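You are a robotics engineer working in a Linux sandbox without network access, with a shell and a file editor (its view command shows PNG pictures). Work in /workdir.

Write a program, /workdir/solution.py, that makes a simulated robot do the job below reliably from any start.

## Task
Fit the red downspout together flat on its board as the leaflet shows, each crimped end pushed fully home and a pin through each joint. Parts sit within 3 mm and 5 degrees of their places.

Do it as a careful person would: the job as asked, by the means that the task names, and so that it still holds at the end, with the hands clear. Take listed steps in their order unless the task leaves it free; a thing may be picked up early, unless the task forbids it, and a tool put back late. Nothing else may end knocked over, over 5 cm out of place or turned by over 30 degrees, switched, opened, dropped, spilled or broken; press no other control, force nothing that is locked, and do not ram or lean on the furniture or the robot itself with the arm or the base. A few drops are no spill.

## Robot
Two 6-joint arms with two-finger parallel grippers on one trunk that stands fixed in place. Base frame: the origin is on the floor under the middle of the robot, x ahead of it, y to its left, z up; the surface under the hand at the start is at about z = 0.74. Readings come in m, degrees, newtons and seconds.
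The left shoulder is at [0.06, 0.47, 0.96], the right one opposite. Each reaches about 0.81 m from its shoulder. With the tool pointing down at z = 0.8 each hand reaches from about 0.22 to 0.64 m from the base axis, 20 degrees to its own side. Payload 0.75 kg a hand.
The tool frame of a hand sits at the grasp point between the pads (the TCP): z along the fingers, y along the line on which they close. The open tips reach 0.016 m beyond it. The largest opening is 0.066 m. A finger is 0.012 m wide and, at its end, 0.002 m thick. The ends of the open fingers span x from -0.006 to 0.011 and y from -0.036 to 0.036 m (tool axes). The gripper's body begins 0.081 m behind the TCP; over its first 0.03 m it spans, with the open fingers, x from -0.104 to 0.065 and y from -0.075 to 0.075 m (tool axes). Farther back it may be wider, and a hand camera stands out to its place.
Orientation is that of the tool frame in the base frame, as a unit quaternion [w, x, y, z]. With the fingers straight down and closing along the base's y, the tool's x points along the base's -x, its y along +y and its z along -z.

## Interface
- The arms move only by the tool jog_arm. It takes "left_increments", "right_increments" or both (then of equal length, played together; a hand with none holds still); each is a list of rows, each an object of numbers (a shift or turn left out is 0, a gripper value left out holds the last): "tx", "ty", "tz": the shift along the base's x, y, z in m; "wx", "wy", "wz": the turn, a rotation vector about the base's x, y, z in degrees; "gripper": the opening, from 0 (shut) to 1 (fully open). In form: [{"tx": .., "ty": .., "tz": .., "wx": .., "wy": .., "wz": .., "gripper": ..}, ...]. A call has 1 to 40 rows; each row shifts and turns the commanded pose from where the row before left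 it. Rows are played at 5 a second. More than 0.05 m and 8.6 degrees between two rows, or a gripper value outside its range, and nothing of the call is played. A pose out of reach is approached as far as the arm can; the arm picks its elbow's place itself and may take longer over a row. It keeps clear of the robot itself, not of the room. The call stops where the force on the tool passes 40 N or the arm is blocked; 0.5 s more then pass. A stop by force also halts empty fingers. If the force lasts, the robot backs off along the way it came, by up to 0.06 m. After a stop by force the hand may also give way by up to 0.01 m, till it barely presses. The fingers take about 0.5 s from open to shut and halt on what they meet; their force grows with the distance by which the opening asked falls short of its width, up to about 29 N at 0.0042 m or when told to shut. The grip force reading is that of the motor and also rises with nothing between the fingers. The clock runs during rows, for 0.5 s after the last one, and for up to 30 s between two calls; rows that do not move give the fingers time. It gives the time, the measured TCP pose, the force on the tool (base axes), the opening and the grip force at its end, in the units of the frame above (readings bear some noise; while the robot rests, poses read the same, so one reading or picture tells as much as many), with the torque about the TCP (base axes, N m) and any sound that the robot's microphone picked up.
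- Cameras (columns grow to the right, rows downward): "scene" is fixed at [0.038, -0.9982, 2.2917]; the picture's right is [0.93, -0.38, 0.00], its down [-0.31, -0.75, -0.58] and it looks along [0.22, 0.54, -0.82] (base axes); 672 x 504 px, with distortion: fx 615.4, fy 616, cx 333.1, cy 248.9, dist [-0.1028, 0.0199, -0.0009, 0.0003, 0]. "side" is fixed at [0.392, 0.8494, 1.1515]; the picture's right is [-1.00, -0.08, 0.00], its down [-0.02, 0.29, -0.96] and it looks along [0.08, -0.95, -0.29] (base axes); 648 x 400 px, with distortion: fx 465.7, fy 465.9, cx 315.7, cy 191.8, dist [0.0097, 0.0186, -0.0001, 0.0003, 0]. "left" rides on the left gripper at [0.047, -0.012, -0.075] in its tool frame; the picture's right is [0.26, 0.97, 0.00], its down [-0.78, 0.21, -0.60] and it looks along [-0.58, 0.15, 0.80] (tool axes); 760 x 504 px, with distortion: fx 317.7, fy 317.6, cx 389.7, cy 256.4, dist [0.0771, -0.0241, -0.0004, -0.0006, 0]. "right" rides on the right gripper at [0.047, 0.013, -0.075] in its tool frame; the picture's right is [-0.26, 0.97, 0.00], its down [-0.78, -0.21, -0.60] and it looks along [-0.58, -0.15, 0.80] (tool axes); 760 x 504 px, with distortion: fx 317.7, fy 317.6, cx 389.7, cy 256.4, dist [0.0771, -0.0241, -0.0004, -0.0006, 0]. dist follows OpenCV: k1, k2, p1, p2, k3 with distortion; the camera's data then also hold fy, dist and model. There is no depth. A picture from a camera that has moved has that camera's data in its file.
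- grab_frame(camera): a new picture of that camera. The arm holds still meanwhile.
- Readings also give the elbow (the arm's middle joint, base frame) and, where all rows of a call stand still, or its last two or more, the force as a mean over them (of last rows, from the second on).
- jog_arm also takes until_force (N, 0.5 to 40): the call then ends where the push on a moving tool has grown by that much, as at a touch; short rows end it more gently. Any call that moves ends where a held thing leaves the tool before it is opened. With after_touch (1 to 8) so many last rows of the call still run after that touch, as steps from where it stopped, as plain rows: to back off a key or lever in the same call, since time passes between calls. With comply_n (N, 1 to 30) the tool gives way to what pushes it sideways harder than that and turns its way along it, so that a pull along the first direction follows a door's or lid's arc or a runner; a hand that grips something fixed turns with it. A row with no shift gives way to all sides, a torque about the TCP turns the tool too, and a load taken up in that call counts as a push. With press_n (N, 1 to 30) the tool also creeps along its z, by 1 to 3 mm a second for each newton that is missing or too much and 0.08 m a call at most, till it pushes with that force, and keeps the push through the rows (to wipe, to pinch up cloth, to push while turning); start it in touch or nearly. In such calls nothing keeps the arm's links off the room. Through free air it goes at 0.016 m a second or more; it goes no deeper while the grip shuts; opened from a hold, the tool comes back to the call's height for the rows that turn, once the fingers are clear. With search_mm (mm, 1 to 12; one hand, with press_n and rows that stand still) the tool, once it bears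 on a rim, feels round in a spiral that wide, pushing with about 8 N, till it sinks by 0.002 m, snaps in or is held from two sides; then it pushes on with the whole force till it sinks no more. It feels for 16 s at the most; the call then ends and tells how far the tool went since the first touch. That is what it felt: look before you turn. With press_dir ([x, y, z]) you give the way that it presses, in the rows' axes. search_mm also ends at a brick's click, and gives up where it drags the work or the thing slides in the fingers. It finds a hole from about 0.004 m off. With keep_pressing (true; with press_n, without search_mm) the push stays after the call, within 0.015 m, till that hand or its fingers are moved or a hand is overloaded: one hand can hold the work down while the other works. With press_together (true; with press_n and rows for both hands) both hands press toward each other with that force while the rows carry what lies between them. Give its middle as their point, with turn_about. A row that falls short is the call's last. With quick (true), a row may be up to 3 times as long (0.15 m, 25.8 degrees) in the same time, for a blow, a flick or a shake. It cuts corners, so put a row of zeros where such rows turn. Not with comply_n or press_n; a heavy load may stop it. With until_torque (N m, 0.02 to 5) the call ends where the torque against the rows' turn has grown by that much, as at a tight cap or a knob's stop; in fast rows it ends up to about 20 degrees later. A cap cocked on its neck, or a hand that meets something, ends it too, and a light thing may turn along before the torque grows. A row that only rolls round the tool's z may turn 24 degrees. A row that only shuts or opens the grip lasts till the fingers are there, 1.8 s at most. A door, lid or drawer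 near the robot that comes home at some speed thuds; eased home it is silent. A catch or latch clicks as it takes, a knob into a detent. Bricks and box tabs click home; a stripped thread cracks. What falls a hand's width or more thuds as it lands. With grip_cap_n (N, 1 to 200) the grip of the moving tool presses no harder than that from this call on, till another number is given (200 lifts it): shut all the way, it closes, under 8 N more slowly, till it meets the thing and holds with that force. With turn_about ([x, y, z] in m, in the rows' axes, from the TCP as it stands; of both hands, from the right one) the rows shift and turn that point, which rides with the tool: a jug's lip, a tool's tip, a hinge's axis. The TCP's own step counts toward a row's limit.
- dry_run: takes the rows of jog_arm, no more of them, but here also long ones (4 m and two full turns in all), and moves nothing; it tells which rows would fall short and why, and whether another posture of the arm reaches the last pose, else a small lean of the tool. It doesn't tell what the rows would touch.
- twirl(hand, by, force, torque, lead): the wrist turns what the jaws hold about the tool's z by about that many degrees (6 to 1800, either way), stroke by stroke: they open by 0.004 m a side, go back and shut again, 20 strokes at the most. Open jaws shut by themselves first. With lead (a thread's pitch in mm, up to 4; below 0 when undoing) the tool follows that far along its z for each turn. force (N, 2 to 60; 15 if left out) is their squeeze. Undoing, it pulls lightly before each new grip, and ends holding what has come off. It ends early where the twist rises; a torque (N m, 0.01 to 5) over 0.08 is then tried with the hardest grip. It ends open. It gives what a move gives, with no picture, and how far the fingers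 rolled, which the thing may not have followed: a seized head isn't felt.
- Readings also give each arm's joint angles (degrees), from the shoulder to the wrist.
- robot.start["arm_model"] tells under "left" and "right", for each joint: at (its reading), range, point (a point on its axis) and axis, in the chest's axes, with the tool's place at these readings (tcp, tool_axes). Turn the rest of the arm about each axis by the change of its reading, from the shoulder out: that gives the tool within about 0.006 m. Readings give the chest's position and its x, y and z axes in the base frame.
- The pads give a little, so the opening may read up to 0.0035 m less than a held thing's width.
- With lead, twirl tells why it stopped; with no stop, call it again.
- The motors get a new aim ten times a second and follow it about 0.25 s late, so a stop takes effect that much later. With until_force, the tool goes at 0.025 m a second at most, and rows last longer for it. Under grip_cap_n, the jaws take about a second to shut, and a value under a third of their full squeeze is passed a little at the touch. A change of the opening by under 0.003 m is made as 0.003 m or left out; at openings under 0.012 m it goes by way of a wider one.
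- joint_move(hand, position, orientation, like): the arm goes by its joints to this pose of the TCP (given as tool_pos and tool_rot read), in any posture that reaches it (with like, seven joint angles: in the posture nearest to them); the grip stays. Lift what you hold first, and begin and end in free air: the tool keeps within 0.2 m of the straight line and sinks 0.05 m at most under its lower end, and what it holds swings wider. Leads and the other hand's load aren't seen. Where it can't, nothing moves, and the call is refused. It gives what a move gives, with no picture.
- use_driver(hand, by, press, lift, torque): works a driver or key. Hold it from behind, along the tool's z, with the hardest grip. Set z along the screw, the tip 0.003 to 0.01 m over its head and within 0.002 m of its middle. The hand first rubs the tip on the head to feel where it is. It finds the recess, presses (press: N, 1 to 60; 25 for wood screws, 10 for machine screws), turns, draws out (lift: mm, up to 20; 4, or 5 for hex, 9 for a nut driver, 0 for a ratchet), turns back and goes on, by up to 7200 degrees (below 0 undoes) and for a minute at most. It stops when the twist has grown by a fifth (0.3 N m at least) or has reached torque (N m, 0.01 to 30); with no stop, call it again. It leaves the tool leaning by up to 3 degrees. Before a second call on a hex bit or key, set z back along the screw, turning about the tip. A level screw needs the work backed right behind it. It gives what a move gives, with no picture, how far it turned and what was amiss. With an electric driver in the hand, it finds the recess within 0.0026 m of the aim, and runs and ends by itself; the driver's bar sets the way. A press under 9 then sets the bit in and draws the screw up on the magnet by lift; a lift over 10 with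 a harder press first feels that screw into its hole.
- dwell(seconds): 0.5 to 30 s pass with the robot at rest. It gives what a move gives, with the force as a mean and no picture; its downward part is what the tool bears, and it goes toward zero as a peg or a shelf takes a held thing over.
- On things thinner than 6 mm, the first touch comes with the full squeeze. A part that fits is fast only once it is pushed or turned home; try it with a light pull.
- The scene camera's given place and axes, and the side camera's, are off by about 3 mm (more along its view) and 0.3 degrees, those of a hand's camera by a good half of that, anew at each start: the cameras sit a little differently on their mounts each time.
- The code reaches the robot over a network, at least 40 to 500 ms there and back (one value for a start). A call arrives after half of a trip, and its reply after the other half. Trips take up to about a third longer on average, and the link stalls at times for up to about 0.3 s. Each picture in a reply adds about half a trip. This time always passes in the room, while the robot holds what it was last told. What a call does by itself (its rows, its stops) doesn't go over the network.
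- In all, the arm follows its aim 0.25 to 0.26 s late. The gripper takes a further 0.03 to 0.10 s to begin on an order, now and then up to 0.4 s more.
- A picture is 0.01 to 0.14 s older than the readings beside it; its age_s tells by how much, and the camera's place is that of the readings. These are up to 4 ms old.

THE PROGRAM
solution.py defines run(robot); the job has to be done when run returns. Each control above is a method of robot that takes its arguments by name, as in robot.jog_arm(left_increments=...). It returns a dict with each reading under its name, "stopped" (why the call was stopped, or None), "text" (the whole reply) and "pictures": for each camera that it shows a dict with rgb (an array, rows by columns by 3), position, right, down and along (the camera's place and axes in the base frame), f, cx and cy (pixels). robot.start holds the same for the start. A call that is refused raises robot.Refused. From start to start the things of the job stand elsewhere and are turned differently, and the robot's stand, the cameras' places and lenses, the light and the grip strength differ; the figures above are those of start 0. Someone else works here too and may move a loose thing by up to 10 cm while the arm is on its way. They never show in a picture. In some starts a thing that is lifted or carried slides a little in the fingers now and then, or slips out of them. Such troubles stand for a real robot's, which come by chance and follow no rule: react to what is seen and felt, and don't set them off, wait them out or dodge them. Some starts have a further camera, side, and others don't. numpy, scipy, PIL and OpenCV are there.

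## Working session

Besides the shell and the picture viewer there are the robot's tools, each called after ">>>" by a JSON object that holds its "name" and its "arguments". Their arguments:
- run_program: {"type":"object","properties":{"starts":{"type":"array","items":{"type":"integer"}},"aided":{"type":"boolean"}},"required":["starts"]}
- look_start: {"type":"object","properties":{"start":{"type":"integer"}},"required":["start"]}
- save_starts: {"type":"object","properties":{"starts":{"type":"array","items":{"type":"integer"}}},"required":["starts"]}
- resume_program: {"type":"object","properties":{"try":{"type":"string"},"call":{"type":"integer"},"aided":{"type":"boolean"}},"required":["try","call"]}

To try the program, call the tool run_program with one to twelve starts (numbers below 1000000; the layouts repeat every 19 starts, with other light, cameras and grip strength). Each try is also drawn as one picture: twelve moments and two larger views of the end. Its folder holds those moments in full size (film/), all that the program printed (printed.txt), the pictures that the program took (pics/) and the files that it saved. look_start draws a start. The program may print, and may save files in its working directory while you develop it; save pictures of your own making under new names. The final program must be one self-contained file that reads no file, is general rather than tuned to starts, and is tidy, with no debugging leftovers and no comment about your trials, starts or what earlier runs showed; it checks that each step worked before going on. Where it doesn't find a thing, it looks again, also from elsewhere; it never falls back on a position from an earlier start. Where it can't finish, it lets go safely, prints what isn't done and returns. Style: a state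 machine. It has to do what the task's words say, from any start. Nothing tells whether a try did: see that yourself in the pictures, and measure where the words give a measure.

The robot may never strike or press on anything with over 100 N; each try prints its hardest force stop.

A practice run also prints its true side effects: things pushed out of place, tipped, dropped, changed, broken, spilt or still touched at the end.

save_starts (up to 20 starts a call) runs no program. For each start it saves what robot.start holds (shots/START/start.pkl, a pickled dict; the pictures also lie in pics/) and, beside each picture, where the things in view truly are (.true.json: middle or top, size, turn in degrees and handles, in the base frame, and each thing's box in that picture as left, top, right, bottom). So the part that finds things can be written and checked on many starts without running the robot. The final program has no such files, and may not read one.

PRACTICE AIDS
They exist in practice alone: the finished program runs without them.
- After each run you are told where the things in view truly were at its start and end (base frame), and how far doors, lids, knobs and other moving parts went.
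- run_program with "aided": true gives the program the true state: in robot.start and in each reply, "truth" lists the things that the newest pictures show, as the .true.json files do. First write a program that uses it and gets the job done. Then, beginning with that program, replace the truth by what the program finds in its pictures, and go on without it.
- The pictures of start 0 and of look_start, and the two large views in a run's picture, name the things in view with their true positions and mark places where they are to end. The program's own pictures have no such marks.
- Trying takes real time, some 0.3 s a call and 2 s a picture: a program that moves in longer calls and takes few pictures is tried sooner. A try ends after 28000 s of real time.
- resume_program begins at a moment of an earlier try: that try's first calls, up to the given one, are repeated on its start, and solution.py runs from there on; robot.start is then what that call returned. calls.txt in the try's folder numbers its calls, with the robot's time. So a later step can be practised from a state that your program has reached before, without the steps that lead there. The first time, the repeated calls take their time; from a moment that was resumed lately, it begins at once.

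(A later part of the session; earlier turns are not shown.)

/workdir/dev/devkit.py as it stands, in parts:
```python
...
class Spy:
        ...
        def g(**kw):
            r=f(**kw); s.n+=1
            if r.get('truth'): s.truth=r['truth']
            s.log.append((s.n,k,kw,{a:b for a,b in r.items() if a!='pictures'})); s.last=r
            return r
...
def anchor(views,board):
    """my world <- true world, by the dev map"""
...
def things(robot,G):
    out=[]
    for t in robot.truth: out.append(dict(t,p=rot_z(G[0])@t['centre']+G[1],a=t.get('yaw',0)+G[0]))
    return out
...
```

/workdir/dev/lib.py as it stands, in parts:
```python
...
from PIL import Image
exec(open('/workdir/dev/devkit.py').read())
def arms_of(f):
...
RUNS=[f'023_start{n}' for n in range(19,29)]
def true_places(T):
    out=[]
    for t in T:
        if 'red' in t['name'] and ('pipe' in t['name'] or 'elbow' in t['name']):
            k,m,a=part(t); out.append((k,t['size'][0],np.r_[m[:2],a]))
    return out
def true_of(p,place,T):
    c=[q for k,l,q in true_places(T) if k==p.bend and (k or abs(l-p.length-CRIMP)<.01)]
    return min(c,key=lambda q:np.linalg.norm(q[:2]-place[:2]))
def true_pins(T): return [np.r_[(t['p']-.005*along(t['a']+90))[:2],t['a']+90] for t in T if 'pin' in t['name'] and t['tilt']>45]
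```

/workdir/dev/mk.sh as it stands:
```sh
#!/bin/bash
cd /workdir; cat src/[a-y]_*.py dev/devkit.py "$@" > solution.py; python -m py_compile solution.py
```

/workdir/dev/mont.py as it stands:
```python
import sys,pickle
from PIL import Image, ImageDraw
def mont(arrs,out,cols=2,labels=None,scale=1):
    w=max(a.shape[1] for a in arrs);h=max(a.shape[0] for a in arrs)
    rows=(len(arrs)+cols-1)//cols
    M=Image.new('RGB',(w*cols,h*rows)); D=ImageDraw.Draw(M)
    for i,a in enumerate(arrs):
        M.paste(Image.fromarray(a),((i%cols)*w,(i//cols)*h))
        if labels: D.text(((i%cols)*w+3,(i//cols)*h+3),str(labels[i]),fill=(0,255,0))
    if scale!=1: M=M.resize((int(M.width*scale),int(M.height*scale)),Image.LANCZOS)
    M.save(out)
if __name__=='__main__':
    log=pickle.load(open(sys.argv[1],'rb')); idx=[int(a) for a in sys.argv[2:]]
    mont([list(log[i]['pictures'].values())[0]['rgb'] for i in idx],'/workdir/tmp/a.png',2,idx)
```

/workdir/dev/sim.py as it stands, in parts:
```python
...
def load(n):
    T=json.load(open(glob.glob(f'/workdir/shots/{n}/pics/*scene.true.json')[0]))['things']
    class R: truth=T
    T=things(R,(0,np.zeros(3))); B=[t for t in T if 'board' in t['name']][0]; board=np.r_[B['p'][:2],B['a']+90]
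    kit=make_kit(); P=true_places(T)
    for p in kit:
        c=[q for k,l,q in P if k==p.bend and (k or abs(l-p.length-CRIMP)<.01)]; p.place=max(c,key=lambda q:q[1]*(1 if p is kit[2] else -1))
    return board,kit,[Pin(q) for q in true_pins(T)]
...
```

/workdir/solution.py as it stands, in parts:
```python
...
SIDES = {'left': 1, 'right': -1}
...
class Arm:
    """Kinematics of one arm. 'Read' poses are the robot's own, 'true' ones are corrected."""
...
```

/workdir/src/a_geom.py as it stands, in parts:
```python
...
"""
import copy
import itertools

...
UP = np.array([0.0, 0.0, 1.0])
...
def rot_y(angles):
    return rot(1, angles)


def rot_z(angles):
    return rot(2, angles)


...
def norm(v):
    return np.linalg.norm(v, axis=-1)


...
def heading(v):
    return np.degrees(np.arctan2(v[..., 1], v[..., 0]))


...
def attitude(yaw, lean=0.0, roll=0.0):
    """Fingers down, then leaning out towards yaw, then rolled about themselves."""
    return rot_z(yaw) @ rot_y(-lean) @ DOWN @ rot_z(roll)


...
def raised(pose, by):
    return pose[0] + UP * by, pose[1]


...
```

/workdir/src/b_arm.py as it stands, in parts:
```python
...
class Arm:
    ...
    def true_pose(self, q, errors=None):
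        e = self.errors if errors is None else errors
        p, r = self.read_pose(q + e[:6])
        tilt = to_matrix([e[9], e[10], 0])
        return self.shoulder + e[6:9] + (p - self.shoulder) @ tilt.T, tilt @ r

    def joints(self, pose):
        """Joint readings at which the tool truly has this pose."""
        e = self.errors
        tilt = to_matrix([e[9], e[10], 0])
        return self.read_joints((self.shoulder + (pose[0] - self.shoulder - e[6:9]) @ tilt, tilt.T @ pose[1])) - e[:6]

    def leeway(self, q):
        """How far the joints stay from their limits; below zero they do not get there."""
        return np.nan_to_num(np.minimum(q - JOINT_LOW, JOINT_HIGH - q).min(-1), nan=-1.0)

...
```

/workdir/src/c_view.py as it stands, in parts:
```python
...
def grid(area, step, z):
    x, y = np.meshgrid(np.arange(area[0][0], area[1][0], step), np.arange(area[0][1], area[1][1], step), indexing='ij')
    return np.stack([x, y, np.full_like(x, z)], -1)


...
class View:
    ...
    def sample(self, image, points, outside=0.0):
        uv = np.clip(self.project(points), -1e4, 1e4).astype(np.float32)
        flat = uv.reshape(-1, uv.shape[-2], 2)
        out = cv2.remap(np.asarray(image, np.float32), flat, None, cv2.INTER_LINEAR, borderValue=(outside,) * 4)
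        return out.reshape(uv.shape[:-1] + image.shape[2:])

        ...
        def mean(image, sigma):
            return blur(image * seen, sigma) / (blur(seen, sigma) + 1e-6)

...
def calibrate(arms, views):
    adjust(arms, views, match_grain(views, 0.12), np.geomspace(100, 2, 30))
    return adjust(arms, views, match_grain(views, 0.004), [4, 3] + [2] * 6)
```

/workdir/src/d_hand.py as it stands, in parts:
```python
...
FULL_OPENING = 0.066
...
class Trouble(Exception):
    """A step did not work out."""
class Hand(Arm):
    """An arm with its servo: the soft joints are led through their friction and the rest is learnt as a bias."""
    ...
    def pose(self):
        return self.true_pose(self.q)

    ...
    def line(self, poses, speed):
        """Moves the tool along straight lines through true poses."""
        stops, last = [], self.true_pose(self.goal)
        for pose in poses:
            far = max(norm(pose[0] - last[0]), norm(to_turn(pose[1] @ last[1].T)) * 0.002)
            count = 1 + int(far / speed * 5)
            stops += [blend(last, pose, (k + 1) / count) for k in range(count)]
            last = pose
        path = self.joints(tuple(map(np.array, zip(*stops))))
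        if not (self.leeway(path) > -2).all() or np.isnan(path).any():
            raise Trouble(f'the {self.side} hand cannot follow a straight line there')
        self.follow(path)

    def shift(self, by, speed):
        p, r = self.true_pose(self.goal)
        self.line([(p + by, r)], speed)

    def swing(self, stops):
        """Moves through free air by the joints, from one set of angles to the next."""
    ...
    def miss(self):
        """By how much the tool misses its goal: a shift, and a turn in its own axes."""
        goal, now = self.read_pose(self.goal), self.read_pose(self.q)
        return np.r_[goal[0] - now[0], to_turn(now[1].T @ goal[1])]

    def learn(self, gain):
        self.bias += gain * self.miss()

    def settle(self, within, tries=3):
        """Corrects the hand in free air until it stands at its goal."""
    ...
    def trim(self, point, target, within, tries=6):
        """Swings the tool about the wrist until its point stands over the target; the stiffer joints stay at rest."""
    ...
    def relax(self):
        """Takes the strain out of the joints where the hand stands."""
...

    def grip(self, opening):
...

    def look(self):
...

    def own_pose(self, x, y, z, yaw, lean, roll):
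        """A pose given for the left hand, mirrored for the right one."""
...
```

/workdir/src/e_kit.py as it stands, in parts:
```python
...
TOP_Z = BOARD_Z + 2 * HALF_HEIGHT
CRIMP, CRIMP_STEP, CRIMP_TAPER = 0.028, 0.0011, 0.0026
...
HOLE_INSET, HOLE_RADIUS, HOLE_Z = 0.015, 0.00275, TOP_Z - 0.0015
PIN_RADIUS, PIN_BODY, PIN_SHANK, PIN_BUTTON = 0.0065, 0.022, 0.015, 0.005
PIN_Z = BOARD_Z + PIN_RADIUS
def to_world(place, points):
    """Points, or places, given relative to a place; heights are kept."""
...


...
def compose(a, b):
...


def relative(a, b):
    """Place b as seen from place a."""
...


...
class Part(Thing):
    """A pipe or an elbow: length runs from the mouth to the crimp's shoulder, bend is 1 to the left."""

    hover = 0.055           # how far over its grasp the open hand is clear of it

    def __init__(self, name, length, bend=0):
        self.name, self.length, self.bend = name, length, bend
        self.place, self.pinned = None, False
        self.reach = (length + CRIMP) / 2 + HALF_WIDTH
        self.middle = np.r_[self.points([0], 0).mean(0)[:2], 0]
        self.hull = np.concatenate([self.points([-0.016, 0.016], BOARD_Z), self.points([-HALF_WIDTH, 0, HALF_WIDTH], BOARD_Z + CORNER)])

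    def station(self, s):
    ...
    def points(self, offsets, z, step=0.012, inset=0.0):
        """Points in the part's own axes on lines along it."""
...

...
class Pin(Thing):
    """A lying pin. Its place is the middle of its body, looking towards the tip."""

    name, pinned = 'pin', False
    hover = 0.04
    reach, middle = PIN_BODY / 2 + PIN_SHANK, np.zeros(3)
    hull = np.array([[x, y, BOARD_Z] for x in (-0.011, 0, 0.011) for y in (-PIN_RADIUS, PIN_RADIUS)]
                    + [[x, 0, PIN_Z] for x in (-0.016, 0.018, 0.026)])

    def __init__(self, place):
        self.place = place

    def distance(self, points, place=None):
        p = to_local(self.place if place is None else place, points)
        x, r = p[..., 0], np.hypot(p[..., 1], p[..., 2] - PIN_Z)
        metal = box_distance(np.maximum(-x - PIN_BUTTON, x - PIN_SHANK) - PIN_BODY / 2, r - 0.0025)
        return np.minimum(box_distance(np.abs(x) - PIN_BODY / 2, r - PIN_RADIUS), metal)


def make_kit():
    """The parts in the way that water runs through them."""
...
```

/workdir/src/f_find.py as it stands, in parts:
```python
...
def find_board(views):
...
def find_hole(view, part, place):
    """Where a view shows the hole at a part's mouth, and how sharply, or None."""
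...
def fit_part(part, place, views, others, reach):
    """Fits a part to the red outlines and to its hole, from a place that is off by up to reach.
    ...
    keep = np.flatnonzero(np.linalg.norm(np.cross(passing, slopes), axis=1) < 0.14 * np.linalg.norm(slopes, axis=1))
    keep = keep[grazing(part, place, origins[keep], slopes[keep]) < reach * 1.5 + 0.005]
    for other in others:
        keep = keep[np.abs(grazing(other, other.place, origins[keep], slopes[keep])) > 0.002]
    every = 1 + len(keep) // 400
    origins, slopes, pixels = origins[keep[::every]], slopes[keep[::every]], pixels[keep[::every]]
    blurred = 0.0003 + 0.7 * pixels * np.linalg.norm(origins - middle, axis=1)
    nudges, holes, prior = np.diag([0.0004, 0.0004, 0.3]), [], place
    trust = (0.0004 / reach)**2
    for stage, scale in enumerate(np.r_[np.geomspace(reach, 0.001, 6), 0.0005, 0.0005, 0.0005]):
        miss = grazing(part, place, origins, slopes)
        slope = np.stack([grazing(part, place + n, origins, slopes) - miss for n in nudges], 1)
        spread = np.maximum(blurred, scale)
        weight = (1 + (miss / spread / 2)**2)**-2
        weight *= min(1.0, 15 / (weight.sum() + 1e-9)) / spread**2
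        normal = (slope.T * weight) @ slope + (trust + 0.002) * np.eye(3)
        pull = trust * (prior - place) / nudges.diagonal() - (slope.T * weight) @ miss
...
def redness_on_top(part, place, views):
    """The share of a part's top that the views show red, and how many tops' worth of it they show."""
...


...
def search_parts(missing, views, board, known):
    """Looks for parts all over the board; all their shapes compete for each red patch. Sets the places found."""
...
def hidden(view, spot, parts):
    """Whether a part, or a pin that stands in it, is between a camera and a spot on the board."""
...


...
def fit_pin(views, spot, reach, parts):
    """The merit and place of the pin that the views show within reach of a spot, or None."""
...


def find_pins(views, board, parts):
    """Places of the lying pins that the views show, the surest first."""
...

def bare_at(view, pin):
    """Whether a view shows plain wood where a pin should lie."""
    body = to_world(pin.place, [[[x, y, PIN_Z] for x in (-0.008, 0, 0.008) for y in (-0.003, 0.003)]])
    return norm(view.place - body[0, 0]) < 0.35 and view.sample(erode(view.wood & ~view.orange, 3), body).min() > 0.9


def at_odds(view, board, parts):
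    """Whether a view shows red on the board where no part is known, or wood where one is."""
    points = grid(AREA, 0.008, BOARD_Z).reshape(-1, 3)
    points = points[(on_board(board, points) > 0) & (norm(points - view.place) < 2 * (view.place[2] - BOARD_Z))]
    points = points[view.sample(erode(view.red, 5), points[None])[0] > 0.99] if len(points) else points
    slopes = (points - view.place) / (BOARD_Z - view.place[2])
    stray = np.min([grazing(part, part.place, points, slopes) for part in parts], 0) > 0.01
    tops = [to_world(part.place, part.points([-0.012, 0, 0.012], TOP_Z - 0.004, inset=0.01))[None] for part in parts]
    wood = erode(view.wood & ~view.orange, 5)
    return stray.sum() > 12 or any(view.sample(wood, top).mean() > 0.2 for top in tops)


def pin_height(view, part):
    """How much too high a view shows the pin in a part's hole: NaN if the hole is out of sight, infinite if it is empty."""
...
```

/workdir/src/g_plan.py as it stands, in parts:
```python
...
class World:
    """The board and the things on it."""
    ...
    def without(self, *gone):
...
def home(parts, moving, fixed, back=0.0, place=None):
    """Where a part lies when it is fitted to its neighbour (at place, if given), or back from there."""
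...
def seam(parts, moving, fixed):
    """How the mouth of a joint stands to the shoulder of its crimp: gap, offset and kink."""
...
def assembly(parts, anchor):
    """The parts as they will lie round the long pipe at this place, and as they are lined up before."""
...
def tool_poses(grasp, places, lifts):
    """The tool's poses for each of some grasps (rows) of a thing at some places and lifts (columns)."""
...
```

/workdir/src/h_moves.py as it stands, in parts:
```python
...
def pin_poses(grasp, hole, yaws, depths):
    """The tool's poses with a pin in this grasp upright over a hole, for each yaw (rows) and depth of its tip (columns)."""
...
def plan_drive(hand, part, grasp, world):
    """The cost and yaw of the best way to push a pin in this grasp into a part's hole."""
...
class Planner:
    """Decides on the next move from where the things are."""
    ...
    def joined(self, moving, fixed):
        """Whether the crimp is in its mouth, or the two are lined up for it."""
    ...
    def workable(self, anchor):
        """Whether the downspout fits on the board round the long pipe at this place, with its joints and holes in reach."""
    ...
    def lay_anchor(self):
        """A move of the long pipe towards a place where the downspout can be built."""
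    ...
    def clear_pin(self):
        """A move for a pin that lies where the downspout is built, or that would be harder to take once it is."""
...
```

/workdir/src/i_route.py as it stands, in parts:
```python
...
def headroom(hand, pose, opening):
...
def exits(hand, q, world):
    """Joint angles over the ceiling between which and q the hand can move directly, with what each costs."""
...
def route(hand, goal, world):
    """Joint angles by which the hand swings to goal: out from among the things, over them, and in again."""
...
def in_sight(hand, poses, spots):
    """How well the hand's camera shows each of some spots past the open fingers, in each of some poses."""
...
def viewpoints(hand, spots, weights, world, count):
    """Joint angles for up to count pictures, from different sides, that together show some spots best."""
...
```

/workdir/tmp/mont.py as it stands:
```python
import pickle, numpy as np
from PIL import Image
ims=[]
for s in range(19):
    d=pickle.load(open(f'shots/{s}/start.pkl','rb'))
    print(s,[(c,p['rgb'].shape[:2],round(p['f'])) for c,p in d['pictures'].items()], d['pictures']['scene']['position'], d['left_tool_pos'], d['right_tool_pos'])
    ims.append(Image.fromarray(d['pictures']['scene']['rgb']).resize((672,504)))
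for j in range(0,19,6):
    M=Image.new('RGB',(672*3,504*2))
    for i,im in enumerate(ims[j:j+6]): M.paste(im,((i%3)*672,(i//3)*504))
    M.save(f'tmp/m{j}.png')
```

```bash
cd /workdir && python - <<'E'
p='/workdir/src/f_find.py'; s=open(p).read()
s=s.replace("trust = (0.0004 / reach)**2","trust = (0.0016 / reach)**2")
a=s.index("def bare_at("); b=s.index("def at_odds(")
s=s[:a]+'''def astray(view, pin, parts):
    """Whether a view shows wood where much of a pin's body should lie."""
    body = to_world(pin.place, [[[x, y, PIN_Z] for x in (-0.008, 0, 0.008) for y in (-0.004, 0, 0.004)]])
    sight = view.place - body[0, 4]
    if norm(sight) > 0.33 or sight[2] < 0.6 * norm(sight) or hidden(view, body[0, 4], parts):
        return False
    return view.sample(view.wood & ~view.orange, body).mean() > 0.4 and view.sample(view.lit, body).min() > 0.9


'''+s[b:]
open(p,'w').write(s)
p='/workdir/src/a_geom.py'; s=open(p).read()
s=s.replace("import copy\n","import collections\nimport copy\nimport enum\n")
open(p,'w').write(s)
E
cat > src/j_job.py <<'E'
# ---------------------------------------------------------------- the job

# Poses for a look round, given for the left hand: x, y, z, yaw, lean, roll.
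PARK = (0.28, 0.52, 1.05, 0, 0, 0)
SURVEY = [(0.34, 0.42, 1.06, 0, 0, 0), (0.50, 0.44, 1.04, 0, 0, 0), (0.55, 0.28, 0.95, -60, 22, 35),
          (0.48, 0.16, 1.04, -20, 5, 20), (0.34, 0.14, 1.06, -20, 0, 20), (0.32, 0.16, 0.93, -45, 35, 0),
          (0.44, 0.04, 0.94, -48, 12, -70), (0.46, 0.10, 0.93, 10, 18, 100), (0.50, 0.22, 0.94, -30, -18, 0),
          (0.27, 0.20, 1.05, -30, -8, 30), (0.27, 0.42, 1.05, 0, -8, 0)]
PIN_COUNT = len(STEPS)
SEAT = PIN_SHANK - (TOP_Z - HOLE_Z)         # how far below the hole the tip of a seated pin is
MOST_TROUBLES, MOST_MOVES, MOST_PUSHES = 12, 90, 4


class State(enum.Enum):
    SURVEY = 'look round and find everything'
    DECIDE = 'choose the next step'
    CARRY = 'bring a part or a pin to another place'
    PUSH = 'push a crimp home'
    MEASURE = 'look closely at a joint'
    PIN = 'put a pin through a joint'
    INSPECT = 'look over the finished work'
    RECOVER = 'let go after a step that failed'
    LEAVE = 'take the hands away and report'
    END = 'nothing more'


def pose_at(grasp, place, lift=0.0):
    """The tool's pose in one grasp of a thing at a place."""
    p, r = tool_poses(grasp, place, lift)
    return p[0, 0], r[0, 0]


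def orange_middle(view, point):
    """Where a view shows the orange round a point in the tool's axes, at the point's depth, and how much of it."""
    p, r = view.arm.true_pose(view.q)
    across = grid([[-0.024, -0.012], [0.024, 0.012]], 0.0003, 0) @ (r @ rot_y(-26)).T
    orange = view.sample(view.orange, p + r @ point + across)
    return point + np.tensordot(orange, across, 2) @ r / (orange.sum() + 1e-9), orange.sum() * 0.0003**2


class Job:
    """The state machine: each state is a method that does its step, checks it and returns the next state."""

    def __init__(self, robot):
        self.robot = robot
        self.hands = [Hand(side, robot) for side in SIDES]
        self.out = list(self.hands)             # hands that are not parked
        self.board, self.parts, self.pins = None, make_kit(), []
        self.move = self.step = self.hold = None
        self.reached = 0                        # how many joints have been made
        self.measured, self.closed = set(), set()
        self.pushes = collections.Counter()
        self.troubles, self.moves = [], 0
        self.inspected = False

    def run(self):
        state = State.SURVEY
        while state is not State.END:
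            try:
                state = getattr(self, state.name.lower())()
            except (Trouble, self.robot.Refused) as trouble:
                self.troubles.append(str(trouble))
                state = State.RECOVER if state is not State.LEAVE else State.END

    @property
    def world(self):
        return World(self.board, [part for part in self.parts if part.place is not None] + self.pins)

    @property
    def planner(self):
        return Planner(self.hands, self.board, self.parts, self.pins)

    # -------- going about

    def park(self, hand):
        goal = hand.joints(hand.own_pose(*PARK))
        hand.swing([goal] if self.board is None else route(hand, goal, self.world))
        self.out.remove(hand)

    def bring_out(self, hand):
        """Only one hand is over the board at a time."""
        for other in [h for h in self.out if h is not hand]:
            self.park(other)
        self.out = [hand]

    def travel(self, hand, goal, opening, world=None):
        world = world or self.world
        if hand.leeway(goal) < -1 + 1e-9:
            raise Trouble(f'the {hand.side} hand does not reach there')
        self.bring_out(hand)
        if opening != hand.opening:
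            ends, cost = exits(hand, hand.goal, world)
            if len(ends) and headroom(hand, hand.pose, hand.opening) < 0:
                hand.swing([ends[cost.argmin()]])
            hand.grip(opening)
        hand.swing(route(hand, goal, world))

    def look_at(self, hand, spots, weights, count):
        views = []
        for q in viewpoints(hand, spots, weights, self.world, count):
            self.travel(hand, q, FULL_OPENING)
            views.append(hand.look())
        return views

    def nearest_hand(self, spot):
        return min(self.hands, key=lambda hand: norm(hand.shoulder - spot) - 0.03 * (hand in self.out))

    # -------- keeping track of things

    def refit(self, part, views, reach):
        others = [p for p in self.parts if p is not part and p.place is not None]
        place, merit, _ = fit_part(part, part.place, views, others, reach)
        if merit < 30:
            raise Trouble(f'the {part.name} is not where it was')
        part.place = place

    def refind(self, pin, views):
        for reach in (0.005, 0.018):
            found = fit_pin(views, pin.place, reach, self.parts)
            if found and norm(found[1][:2] - pin.place[:2]) < reach - 0.001 and all(
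                    norm(found[1][:2] - other.place[:2]) > 0.01 for other in self.pins if other is not pin):
                pin.place = found[1]
                return
        raise Trouble('a pin is not where it was')

    def observe(self, views, things, reach=0.006):
        """Brings the places of some things up to date, and makes sure that nothing else in sight has moved."""
        for part in [t for t in things if isinstance(t, Part)]:
            self.refit(part, views, reach)
        if any(at_odds(view, self.board, self.parts) for view in views):
            raise Trouble('a part is not where it was')
        for pin in self.pins:
            if pin in things or any(astray(view, pin, self.parts) for view in views):
                self.refind(pin, views)

    def study(self, hand, parts):
        """Looks closely at some parts, most of all at their holes."""
        spots = [to_world(p.place, p.points([-0.036, 0.036], TOP_Z - 0.01, 0.025)) for p in parts]
        weights = [np.full(len(s), 1 / len(s)) for s in spots] + [np.full(len(parts), 0.7)]
        views = self.look_at(hand, np.concatenate(spots + [[p.hole() for p in parts]]), np.concatenate(weights), 1 + len(parts))
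        if not views:
            raise Trouble(f'the {hand.side} hand cannot see the {parts[0].name}')
        for part in parts:
            self.refit(part, views, 0.012)
        self.observe(views, parts, 0.004)

    def note_standing_pins(self, views):
        for index in PIN_ORDER:
            part = self.parts[index]
            heights = [pin_height(view, part) for view in views if norm(view.place - part.hole()) < 0.33]
            heights = [h for h in heights if not np.isnan(h)]
            if heights:
                part.pinned = bool(np.median(heights) < 0.006)

    def locate(self, views):
        """Finds the parts and pins in some views. Returns whether all of them are there."""
        chain = [self.parts[i] for i in [ANCHOR] + [moving for moving, _ in STEPS[:self.reached]]] if self.reached else []
        known = []
        for part in [p for p in chain if p.place is not None]:
            place, merit, _ = fit_part(part, part.place, views, [], 0.015)
            if merit > 80 and redness_on_top(part, place, views)[0] > 0.8:
                part.place = place
                known.append(part)
        missing = [part for part in self.parts if part not in known]
        for part in missing:
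            part.place = None
        search_parts(missing, views, self.board, known)
        if any(part.place is None for part in self.parts):
            return False
        final = assembly(self.parts, self.parts[ANCHOR].place)[0]
        (a, a_home), (b, b_home) = [(self.parts[i], final[i].place) for i in (2, 4)]
        if norm((a.place - a_home)[:2]) + norm((b.place - b_home)[:2]) > norm((b.place - a_home)[:2]) + norm((a.place - b_home)[:2]):
            a.place, b.place = b.place, a.place
        self.note_standing_pins(views)
        lying = PIN_COUNT - sum(part.pinned for part in self.parts)
        self.pins = [Pin(place) for place in find_pins(views, self.board, self.parts)[:lying]]
        return len(self.pins) == lying

    # -------- taking and letting go

    def take(self, hand, thing, grasp):
        """Looks at a thing, comes down round it and shuts the fingers.

        Returns the grasp as it came about, or None if the thing lies otherwise than was planned for."""
        planned, taking, is_pin = compose(thing.place, thing.middle), grasp.taking(), isinstance(thing, Pin)
        self.travel(hand, hand.joints(pose_at(taking, thing.place, thing.hover)), grasp.opening[0])
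        self.observe([hand.look()], [thing])
        off = relative(planned, compose(thing.place, thing.middle))
        if norm(off[:2]) > 0.003 or abs(off[2]) > 5:
            return None
        self.hold = hand, thing, grasp, None
        hand.line([pose_at(taking, thing.place, thing.skim)], 0.06)
        hand.settle(0.0013)
        hand.line([pose_at(taking, thing.place, -0.003 * is_pin)], 0.04)
        if hand.miss()[2] < -0.009:
            raise Trouble(f'the fingers met something on their way round the {thing.name}')
        hand.grip(0)
        self.check_grip()
        p, r = hand.pose
        across = np.r_[r[:2, 1], 0] / norm(r[:2, 1])
        slide = p - pose_at(taking, thing.place)[0]
        slide -= across * (slide @ across)
        if is_pin:
            slide[2] = (FINGERTIP @ (grasp.pose[1][0] - r).T)[:, 2].min() * 0 + (FINGERTIP @ grasp.pose[1][0].T)[:, 2].min() - (FINGERTIP @ r.T)[:, 2].min()
        back = rot_z(heading(grasp.pose[1][0][:, 1]) - heading(across))
        held = grasp.pose[0] + back @ slide, (back @ r)[None]
        self.hold = hand, thing, grasp, held
        return held

    def check_grip(self):
        hand, thing, grasp, _ = self.hold
        if not -0.0045 < hand.width - grasp.width[0] < 0.003:
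            raise Trouble(f'the {thing.name} is not properly between the fingers')

    def release(self):
        hand, thing, grasp, _ = self.hold
        hand.relax()
        hand.grip(grasp.opening[0])
        self.hold, hand.load = None, np.zeros((0, 4))
        hand.shift(UP * thing.hover, 0.05)

    def set_down(self, place):
        hand, thing, _, held = self.hold
        hand.line([pose_at(held, place, 0.007)], 0.06)
        hand.settle(0.0015)
        hand.line([pose_at(held, place, -0.001)], 0.03)
        thing.place = place
        self.release()

    def hover_pin(self, hand, tip, target, rotation, height, speed):
        hand.line([(target + UP * height - rotation @ tip, rotation)], speed)

    # -------- the states

    def survey(self):
        for hand in list(self.out):
            self.park(hand)
        views = []
        for turn in (0, 25, -25):
            for hand in self.hands:
                if hand.opening != FULL_OPENING:
                    hand.grip(FULL_OPENING)
                self.out = [hand]
                for x, y, z, yaw, lean, roll in SURVEY:
                    q = hand.joints(hand.own_pose(x - abs(turn) * 0.0008, y + turn * 0.0016, z, yaw, lean, roll + turn))
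                    if hand.leeway(q) > -0.9:
                        hand.swing([q])
                        views.append(hand.look())
                hand.swing([hand.joints(hand.own_pose(*PARK))])
                self.out = []
            if self.board is None:
                agree = calibrate(self.hands, views) > 12
                tied = [sum(agree[i].any() for i, v in enumerate(views) if v.arm is hand) for hand in self.hands]
                self.board = find_board(views) if min(tied) >= 6 else None
            if self.board is not None and self.locate(views):
                break
        if self.board is None or any(part.place is None for part in self.parts):
            self.troubles.append('not all parts can be found')
            return State.LEAVE
        self.measured, self.closed = set(), set()
        return State.DECIDE

    def decide(self):
        self.moves += 1
        if self.moves > MOST_MOVES:
            return State.LEAVE
        planner = self.planner
        built = planner.built()
        bare = [step for index in PIN_ORDER for step in STEPS if max(step) == index and not self.parts[index].pinned]
        doubtful = [step for step in STEPS[:self.reached] if step not in built][:1] + [step for step in built if step in bare and step not in self.closed]
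        for self.step in doubtful + (bare[:1] if built == STEPS else []):
            if self.step not in self.measured:
                return State.MEASURE
        self.reached = len(built)
        for self.step in built:
            if self.step in bare and self.step not in self.closed and self.pushes[self.step] < MOST_PUSHES:
                self.move = planner.fit(*self.step)
                if self.move:
                    return State.CARRY if self.move.lift else State.PUSH
        if built != STEPS:
            self.step = STEPS[len(built)]
            if not built and not planner.joined(*self.step) and not planner.workable(self.parts[ANCHOR].place):
                self.move = planner.lay_anchor()
            else:
                self.move = None if planner.joined(*self.step) else planner.clear_pin()
            self.move = self.move or planner.fit(*self.step)
            if self.move and not self.move.lift and self.step not in self.measured:
                return State.MEASURE
        elif bare and self.pins:
            self.step = bare[0]
            self.move = planner.pin(max(self.step))
            if isinstance(self.move, tuple):
                return State.PIN
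        else:
            return State.INSPECT
        if not self.move:
            raise Trouble('no way was found to go on')
        return State.CARRY if self.move.lift else State.PUSH

    def carry(self):
        move = self.move
        hand, thing = move.hand, move.thing
        held = self.take(hand, thing, move.grasp)
        if held is None:
            return State.DECIDE
        hand.line([pose_at(held, place, move.lift) for place in move.places], 0.08)
        self.check_grip()
        hand.learn(0.7)
        self.set_down(move.places[-1])
        if isinstance(thing, Pin):
            self.observe([hand.look()], [thing])
            return State.DECIDE
        self.measured.clear()
        if thing is self.parts[self.step[0]] and self.planner.joined(*self.step):
            return State.MEASURE
        self.study(hand, [thing])
        return State.DECIDE

    def push(self):
        hand, part = self.move.hand, self.move.thing
        held = self.take(hand, part, self.move.grasp)
        if held is None:
            return State.DECIDE
        self.pushes[self.step] += 1
        self.measured.clear()
        gap = seam(self.parts, *self.step)[0]

        def poses(*backs):
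            return [pose_at(held, home(self.parts, *self.step, back), 0.0015) for back in backs]

        if gap > CRIMP:
            hand.line([raised(hand.true_pose(hand.goal), 0.003)] + poses(max(gap, CRIMP + 0.008), CRIMP + 0.005), 0.03)
            hand.settle(0.001)
        if gap > 0.012:
            hand.line(poses(0.009), 0.025)
            hand.settle(0.0012, 1)
        hand.line(poses(-0.0012), 0.02)
        hand.settle(0.001, 2)
        self.check_grip()
        part.place = home(self.parts, *self.step)
        self.release()
        return State.MEASURE

    def measure(self):
        parts = [self.parts[i] for i in self.step]
        self.study(self.nearest_hand(self.parts[max(self.step)].hole()), parts)
        self.measured.add(self.step)
        gap, offset, kink = seam(self.parts, *self.step)
        self.closed.discard(self.step)
        if gap < 0.0012 and abs(offset) < 0.002 and abs(kink) < 2.5:
            self.closed.add(self.step)
        return State.DECIDE

    def pin(self):
        (hand, pin, grasp), part = self.move, self.parts[max(self.step)]
        held = self.take(hand, pin, grasp)
        if held is None:
            return State.DECIDE
        held = held[0][0], held[1][0]
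        body, tip = ((np.array([x, 0, PIN_Z]) - held[0]) @ held[1] for x in (0, PIN_BODY / 2 + PIN_SHANK))
        hand.shift(UP * 0.012, 0.05)
        first_seen, first_area = orange_middle(hand.look(), body)
        hand.load = np.array([[*body, 0.009], [*(body + tip) / 2, 0.005], [*tip, 0.004]])
        world = self.world.without(pin)
        cost, yaw = plan_drive(hand, part, held, world)
        if np.isinf(cost):
            raise Trouble(f'the hole in the {part.name} is out of reach')
        rotation = pin_poses(held, part.hole(), [yaw], 0)[1][0, 0]
        hand.shift(UP * (pin.hover - 0.012), 0.06)
        self.travel(hand, hand.joints((part.hole() + UP * 0.022 - rotation @ tip, rotation)), 0, world)
        touch, hole = 0.0, part.hole()
        for attempt, feel in enumerate([(0, 0), (0, 0), (0.002, 0), (-0.002, 0), (0, 0.002), (0, -0.002)]):
            self.check_grip()
            view = hand.look()
            seen, area = orange_middle(view, body)
            if norm(seen - first_seen) > 0.006 or not 0.6 < area / first_area < 1.6:
                raise Trouble('the pin has slid in the fingers')
            point = tip + (seen - first_seen) * (norm(seen - first_seen) > 0.001)
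            hole = (find_hole(view, part, part.place) or [hole])[0]
            sight = (hole - view.place) / (hole - view.place)[2]
            target = hole + sight * touch + rot_z(heading(-sight)) @ [*feel, 0]
            self.hover_pin(hand, point, target, rotation, 0.005, 0.04)
            hand.settle(0.002, 2)
            hand.trim(point, target, 0.0007)

            def depth():
                p, r = hand.pose
                return (target - p - r @ point)[2]

            hand.shift(-UP * (0.008 - depth()), 0.02)
            if depth() > 0.0045:
                break
            touch = np.clip(touch - depth() - 0.001, -0.006, 0.008)
            self.hover_pin(hand, point, target, rotation, 0.022, 0.04)
        else:
            raise Trouble(f'the pin does not go into the hole in the {part.name}')
        for _ in range(3):
            hand.shift(-UP * (SEAT + 0.002 - depth()), 0.02)
            if depth() > SEAT - 0.001:
                break
        else:
            raise Trouble(f'the pin does not go through the joint at the {part.name}')
        self.pins.remove(pin)
        part.pinned = True
        self.measured.clear()
        self.release()
        self.note_standing_pins([hand.look()])
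        if not part.pinned:
            raise Trouble(f'the pin does not stand in the {part.name}')
        return State.DECIDE

    def inspect(self):
        standing = sum(part.pinned for part in self.parts)
        for hand in sorted(self.hands, key=lambda h: h not in self.out):
            holes = [self.parts[i].hole() for i in PIN_ORDER]
            holes = np.array([h for h in holes if min(self.hands, key=lambda a: norm(a.shoulder - h)) is hand])
            views = self.look_at(hand, holes + UP * 0.012, np.ones(len(holes)), 2) if len(holes) else []
            self.observe(views, [])
            self.note_standing_pins(views)
        if sum(part.pinned for part in self.parts) < standing:
            raise Trouble('a pin has come out')
        self.inspected = True
        return State.LEAVE

    def recover(self):
        if self.hold:
            hand, thing, grasp, held = self.hold
            self.hold = hand, thing, grasp, None        # a second trouble here leads straight to letting go
            if held is not None and hand.width > 0.005:
                if isinstance(thing, Pin):
                    self.travel(hand, hand.joints(pose_at(held, thing.place, thing.hover)), 0, self.world.without(thing))
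                    hand.line([pose_at(held, thing.place)], 0.04)
                else:
                    hand.shift(UP * (held[0][0, 2] - hand.pose[0][2]), 0.03)
            self.release()
        return State.SURVEY if len(self.troubles) < MOST_TROUBLES else State.LEAVE

    def leave(self):
        pinned = [self.parts[max(step)].pinned for step in STEPS]
        for step, fast in zip(STEPS, pinned):
            names = ' and '.join('the ' + self.parts[i].name for i in step)
            if STEPS.index(step) >= self.reached:
                print(f'Not done: {names} are not joined.')
            elif not fast:
                print(f'Not done: the joint of {names} has no pin.')
        if all(pinned) and self.inspected:
            print('Done: all five joints are pushed home and pinned.')
        elif self.troubles:
            print('Last trouble:', self.troubles[-1])
        for hand in list(self.out):
            self.park(hand)
        return State.END


def run(robot):
    Job(robot).run()
E
python - <<'E'
p='/workdir/src/j_job.py'; s=open(p).read()
s=s.replace("(FINGERTIP @ (grasp.pose[1][0] - r).T)[:, 2].min() * 0 + ","")
open(p,'w').write(s)
p='/workdir/src/e_kit.py'; s=open(p).read()
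s=s.replace("    hover = 0.055           # how far over its grasp the open hand is clear of it\n","    hover, skim = 0.06, 0.045           # how far over its grasp the open hand looks at it, and just clears it\n")
s=s.replace("    hover = 0.04\n","    hover, skim = 0.04, 0.015\n")
open(p,'w').write(s)
E
cat > dev/trace.py <<'E'
def main(robot,resume=None):
    T0=robot.truth; t00=time.time()
    class J(Job):
        G=None
        def nm(s,t): return 'p' if isinstance(t,Pin) else 'BSALCM'[s.parts.index(t)]
        def err(s,t):
            if s.G is None or not robot.truth: return ''
            T=things(robot,s.G)
            try: q=min(true_pins(T),key=lambda q:norm(q[:2]-t.place[:2])) if isinstance(t,Pin) else true_of(t,t.place,T)
            except ValueError: return s.nm(t)+'?'
            return s.nm(t)+str((relative(q,t.place)*[1e3,1e3,1]).round(1))
        def observe(s,views,th,reach=.006):
            old=[t.place for t in th]
            try: Job.observe(s,views,th,reach)
            finally: print('     seen',robot.n,*[s.err(t)+' moved'+str((relative(o,t.place)*[1e3,1e3,1]).round(1)) for t,o in zip(th,old)])
        def locate(s,views):
            if s.G is None and T0:
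                try: s.G=anchor(views,[t for t in T0 if 'board' in t['name']][0])
                except Exception as e: print('no anchor',e)
            ok=Job.locate(s,views); keep=robot.truth
            if not s.moves: robot.truth=T0
            print('  located',ok,*[s.err(t) or s.nm(t) if t.place is not None else s.nm(t)+'-NONE' for t in s.parts+s.pins]); robot.truth=keep
            return ok
        def note_standing_pins(s,views):
            Job.note_standing_pins(s,views)
            if s.reached==5: print('     standing',[[round(1e3*h,1) for h in (pin_height(v,s.parts[i]) for v in views if norm(v.place-s.parts[i].hole())<.33) if h==h] for i in PIN_ORDER])
        def run(s,state=State.SURVEY):
            while state is not State.END:
                if state is State.DECIDE: s.save()
                else:
                    d=''
                    if state in(State.CARRY,State.PUSH):
                        m=s.move; g=m.grasp; d=f"{s.nm(m.thing)} {m.hand.side} lean{g.lean[0]:.0f} tw{g.twist[0]:.0f} tilt{np.degrees(np.arcsin(g.pose[1][0,2,1])):.0f} w{g.width[0]*1e3:.0f}/{g.opening[0]*1e3:.0f} lift{m.lift} cost{m.cost:.1f} {m.thing.place.round(3)}->{m.places[-1].round(3)}"
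                    if state is State.PIN: d=f"{s.nm(s.parts[max(s.step)])} {s.move[0].side} lean{s.move[2].lean[0]:.0f} tw{s.move[2].twist[0]:.0f} {s.move[1].place.round(3)}"
                    print(f'{robot.n} [{time.time()-t00:.0f}s]',state.name,d,flush=True)
                was=state
                try: state=getattr(s,state.name.lower())()
                except (Trouble,robot.Refused) as e:
                    s.troubles.append(str(e)); print('  !! TROUBLE',robot.n,e,flush=True); state=State.RECOVER if state is not State.LEAVE else State.END
                    if len(s.troubles)>STOP_AT: return
                if was is State.MEASURE: print('     seam',*[s.nm(s.parts[i]) for i in s.step],(seam(s.parts,*s.step)*[1e3,1e3,1]).round(1))
        def save(s):
            d={k:v for k,v in s.__dict__.items() if k not in('robot','move','hold','hands','parts','pins','out')}
            pickle.dump((d,[{k:v for k,v in h.__dict__.items() if k!='robot'} for h in s.hands],[(p.place,p.pinned) for p in s.parts],[p.place for p in s.pins],[h in s.out for h in s.hands]),open(f'job{robot.n+N0}.pkl','wb'))
    j=J(robot); N0=0
    if resume:
        d,hs,ps,pins,out=pickle.load(open(f'/workdir/runs/{resume[0]}/job{resume[1]}.pkl','rb')); j.__dict__.update(d); robot.n=resume[1]; j.troubles=[]
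        for h,x in zip(j.hands,hs): h.__dict__.update(x)
        for p,x in zip(j.parts,ps): p.place,p.pinned=x
        j.pins=[Pin(p) for p in pins]; j.out=[h for h,o in zip(j.hands,out) if o]
    j.run(State.DECIDE if resume else State.SURVEY)
    robot.grab_frame(camera='scene')
    if robot.truth:
        T=things(robot,(0,np.zeros(3))); k=make_kit()
        if j.G is not None:
            for p,q in zip(k,j.parts): p.place=true_of(q,q.place,things(robot,j.G))
            print('TRUE seams',*[(seam(k,*s)*[1e3,1e3,1]).round(1) for s in STEPS])
STOP_AT=2
E
dev/mk.sh dev/trace.py && python - <<'E'
exec(open('/workdir/dev/lib.py').read())
a=Arm('left')
for s in SURVEY+[PARK]: print(s,a.leeway(a.joints((np.array(s[:3]),attitude(*s[3:])))).round(1))
E
```

```text
(0.34, 0.42, 1.06, 0, 0, 0) 33.1
(0.5, 0.44, 1.04, 0, 0, 0) 30.4
(0.55, 0.28, 0.95, -60, 22, 35) 43.5
(0.48, 0.16, 1.04, -20, 5, 20) 19.6
(0.34, 0.14, 1.06, -20, 0, 20) 27.3
(0.32, 0.16, 0.93, -45, 35, 0) 10.2
(0.44, 0.04, 0.94, -48, 12, -70) 28.9
(0.46, 0.1, 0.93, 10, 18, 100) 34.4
(0.5, 0.22, 0.94, -30, -18, 0) 8.1
(0.27, 0.2, 1.05, -30, -8, 30) 26.5
(0.27, 0.42, 1.05, 0, -8, 0) 26.6
(0.28, 0.52, 1.05, 0, 0, 0) 33.3
```

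```bash
cd /workdir && wc -l src/*.py dev/trace.py && sed -i 's/nan=-1.0)/nan=-99.0)/' src/b_arm.py && sed -i 's/if hand.leeway(goal) < -1 + 1e-9:/if hand.leeway(goal) < -2:/; s/if hand.leeway(q) > -0.9:/if hand.leeway(q) > 0:/' src/j_job.py && sed -i 's/if not (self.leeway(path) > -2).all() or np.isnan(path).any():/if self.leeway(path).min() < -2:/' src/d_hand.py && dev/mk.sh dev/trace.py && python - <<'E'
exec(open('/workdir/dev/sim.py').read().split("if __name__")[0])
b,kit,pins=load(1); w=World(b,kit+pins)
class R: start=pickle.load(open('/workdir/shots/1/start.pkl','rb'))
j=Job(R); j.board,j.parts,j.pins=b,kit,pins; h=j.hands[0]; h.goal=h.joints(h.own_pose(*PARK))
m=j.planner.clear_pin(); h.opening=.028
t=time.time(); print(np.array(route(h,h.joints(pose_at(m.grasp.taking(),m.thing.place,.04)),w)).round(0),time.time()-t)
h.opening=.066
ps=[kit[2].at(home(kit,2,3,.04)),kit[3]]
spots=[to_world(p.place,p.points([-0.036,0.036],TOP_Z-0.01,0.025)) for p in ps]; W=[np.full(len(s),1/len(s)) for s in spots]+[np.full(2,.7)]
S=np.concatenate(spots+[[p.hole() for p in ps]]); t=time.time(); Q=viewpoints(h,S,np.concatenate(W),w,3); print(time.time()-t)
for q in Q: p=h.true_pose(q[None]); print(q.round(),p[0],in_sight(h,p,S).round(1))
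E
```

```text
   82 src/a_geom.py
   70 src/b_arm.py
  178 src/c_view.py
  137 src/d_hand.py
  128 src/e_kit.py
  244 src/f_find.py
  196 src/g_plan.py
  295 src/h_moves.py
   75 src/i_route.py
  456 src/j_job.py
   58 dev/trace.py
 1919 total
[[-38.  28.  83.   0.  59.  28.]
 [-38.  38.  83.   0.  59.  28.]] 0.014333009719848633
0.03162837028503418
[-37.  38.  54.  -0.  70. -29.] [[0.5354 0.1143 0.96  ]] [[0.  0.  0.8 0.5 0.7 0.  0.7 0.  0.7 0.  0.7 0.4 0.7 0.4 0.6 0.4 0.6 0.3 0.5 0.3 0.5 0.  0.4 0.  0.3 0.  0.2 0.2 0.  0.1 0.  0.1 0.  0.1 0.7 0.5]]
[-32.  54.  32.   0.  95. -49.] [[0.5508 0.1691 0.9148]] [[0.  0.8 1.  0.  1.  0.7 1.  0.7 1.  0.7 0.9 0.  0.9 0.  0.  0.  0.  0.  0.  0.4 0.  0.  0.  0.  0.  0.  0.  0.  0.  0.  0.  0.  0.  0.  0.9 0.6]]
[-24.  30.  76. -32.  54.   3.] [[0.5455 0.1642 0.9411]] [[0.  0.  0.  0.  0.9 0.  0.8 0.  0.8 0.  0.7 0.4 0.6 0.3 0.5 0.3 0.4 0.3 0.3 0.2 0.2 0.2 0.2 0.  0.1 0.1 0.1 0.1 0.1 0.1 0.1 0.1 0.1 0.  1.  0.3]]
```

>>> {"name": "run_program", "arguments": {"starts": [1,11], "aided": true}}

```text
start 1: the program crashed; ended at 102 s after 48 calls; force stops 0; side effects: none; picture: runs/024_start1/film.png
truly, at the start (base frame, m): red elbow middle [0.342, 0.366, 0.792], turned -89.0 degrees; short red pipe middle [0.384, -0.143, 0.792], turned 57.0 degrees; red elbow middle [0.53, 0.352, 0.792], turned -14.0 degrees; long red pipe middle [0.586, -0.03, 0.792], turned -89.0 degrees; red elbow middle [0.554, -0.352, 0.792], turned -89.0 degrees; medium red pipe middle [0.359, -0.297, 0.792], turned -151.0 degrees; sheet pin middle [0.444, 0.167, 0.758], turned -156.0 degrees; sheet pin middle [0.356, 0.026, 0.758], turned -103.0 degrees; sheet pin middle [0.399, 0.192, 0.758], turned 139.0 degrees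; sheet pin middle [0.342, 0.088, 0.758], turned -138.0 degrees; sheet pin middle [0.509, 0.001, 0.758], turned -135.0 degrees; downspout kit board middle [0.451, 0.007, 0.755], turned -89.0 degrees
truly, at the end (base frame, m): red elbow middle [0.342, 0.366, 0.792], turned -89.0 degrees; short red pipe middle [0.384, -0.143, 0.792], turned 57.0 degrees; red elbow middle [0.53, 0.352, 0.792], turned -14.0 degrees; long red pipe middle [0.586, -0.03, 0.792], turned -89.0 degrees; red elbow middle [0.554, -0.352, 0.792], turned -89.0 degrees; medium red pipe middle [0.359, -0.297, 0.792], turned -151.0 degrees; sheet pin middle [0.444, 0.167, 0.758], turned -156.0 degrees; sheet pin middle [0.356, 0.026, 0.758], turned -103.0 degrees; sheet pin middle [0.399, 0.192, 0.758], turned 139.0 degrees; sheet pin middle [0.342, 0.088, 0.758], turned -138.0 degrees; sheet pin middle [0.509, 0.001, 0.758], turned -135.0 degrees
0 [0s] SURVEY 
Traceback (most recent call last):
  File "solution.py", line 1915, in run
    try: main(robot)
         ~~~~^^^^^^^
  File "solution.py", line 1971, in main
    j.run(State.DECIDE if resume else State.SURVEY)
    ~~~~~^^^^^^^^^^^^^^^^^^^^^^^^^^^^^^^^^^^^^^^^^^
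  File "solution.py", line 1957, in run
    try: state=getattr(s,state.name.lower())()
               ~~~~~~~~~~~~~~~~~~~~~~~~~~~~~^^
  File "solution.py", line 1660, in survey
    if self.board is not None and self.locate(views):
                                  ~~~~~~~~~~~^^^^^^^
  File "solution.py", line 1942, in locate
    print('  located',ok,*[s.err(t) or s.nm(t) if t.place is not None else s.nm(t)+'-NONE' for t in s.parts+s.pins]); robot.truth=keep
                           ~~~~~^^^
  File "solution.py", line 1929, in err
    try: q=min(true_pins(T),key=lambda q:norm(q[:2]-t.place[:2])) if isinstance(t,Pin) else true_of(t,t.place,T)
                                                                                            ^^^^^^^
NameError: name 'true_of' is not defined

start 11: the program crashed; ended at 99 s after 48 calls; force stops 0; side effects: none; picture: runs/024_start11/film.png
truly, at the start (base frame, m): red elbow middle [0.346, 0.41, 0.792], turned -90.0 degrees; short red pipe middle [0.346, 0.181, 0.792], turned 65.0 degrees; red elbow middle [0.534, 0.393, 0.792], turned -15.0 degrees; long red pipe middle [0.585, 0.011, 0.792], turned -90.0 degrees; red elbow middle [0.549, -0.31, 0.792], turned -90.0 degrees; medium red pipe middle [0.392, -0.313, 0.792], turned 165.0 degrees; sheet pin middle [0.467, 0.017, 0.758], turned -152.0 degrees; sheet pin middle [0.368, -0.085, 0.758], turned 12.0 degrees; sheet pin middle [0.396, 0.025, 0.758], turned 27.0 degrees; sheet pin middle [0.495, -0.02, 0.758], turned -140.0 degrees; sheet pin middle [0.513, 0.162, 0.758], turned -8.0 degrees; downspout kit board middle [0.45, 0.05, 0.755], turned -90.0 degrees
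truly, at the end (base frame, m): red elbow middle [0.346, 0.41, 0.792], turned -90.0 degrees; short red pipe middle [0.346, 0.181, 0.792], turned 65.0 degrees; red elbow middle [0.534, 0.393, 0.792], turned -15.0 degrees; long red pipe middle [0.585, 0.011, 0.792], turned -90.0 degrees; red elbow middle [0.549, -0.31, 0.792], turned -90.0 degrees; medium red pipe middle [0.392, -0.313, 0.792], turned 165.0 degrees; sheet pin middle [0.467, 0.017, 0.758], turned -152.0 degrees; sheet pin middle [0.368, -0.085, 0.758], turned 12.0 degrees; sheet pin middle [0.396, 0.025, 0.758], turned 27.0 degrees; sheet pin middle [0.495, -0.02, 0.758], turned -140.0 degrees; sheet pin middle [0.513, 0.162, 0.758], turned -8.0 degrees
0 [0s] SURVEY 
Traceback (most recent call last):
  File "solution.py", line 1915, in run
    try: main(robot)
         ~~~~^^^^^^^
  File "solution.py", line 1971, in main
    j.run(State.DECIDE if resume else State.SURVEY)
    ~~~~~^^^^^^^^^^^^^^^^^^^^^^^^^^^^^^^^^^^^^^^^^^
  File "solution.py", line 1957, in run
    try: state=getattr(s,state.name.lower())()
               ~~~~~~~~~~~~~~~~~~~~~~~~~~~~~^^
  File "solution.py", line 1660, in survey
    if self.board is not None and self.locate(views):
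                                  ~~~~~~~~~~~^^^^^^^
  File "solution.py", line 1942, in locate
    print('  located',ok,*[s.err(t) or s.nm(t) if t.place is not None else s.nm(t)+'-NONE' for t in s.parts+s.pins]); robot.truth=keep
                           ~~~~~^^^
  File "solution.py", line 1929, in err
    try: q=min(true_pins(T),key=lambda q:norm(q[:2]-t.place[:2])) if isinstance(t,Pin) else true_of(t,t.place,T)
                                                                                            ^^^^^^^
NameError: name 'true_of' is not defined
```

```bash
cd /workdir && python - <<'E'
s=open('dev/lib.py').read(); a=s.index('def true_places')
open('dev/devkit.py','a').write(s[a:]); open('dev/lib.py','w').write(s[:a])
E
dev/mk.sh dev/trace.py
```

```text
(no output)
```

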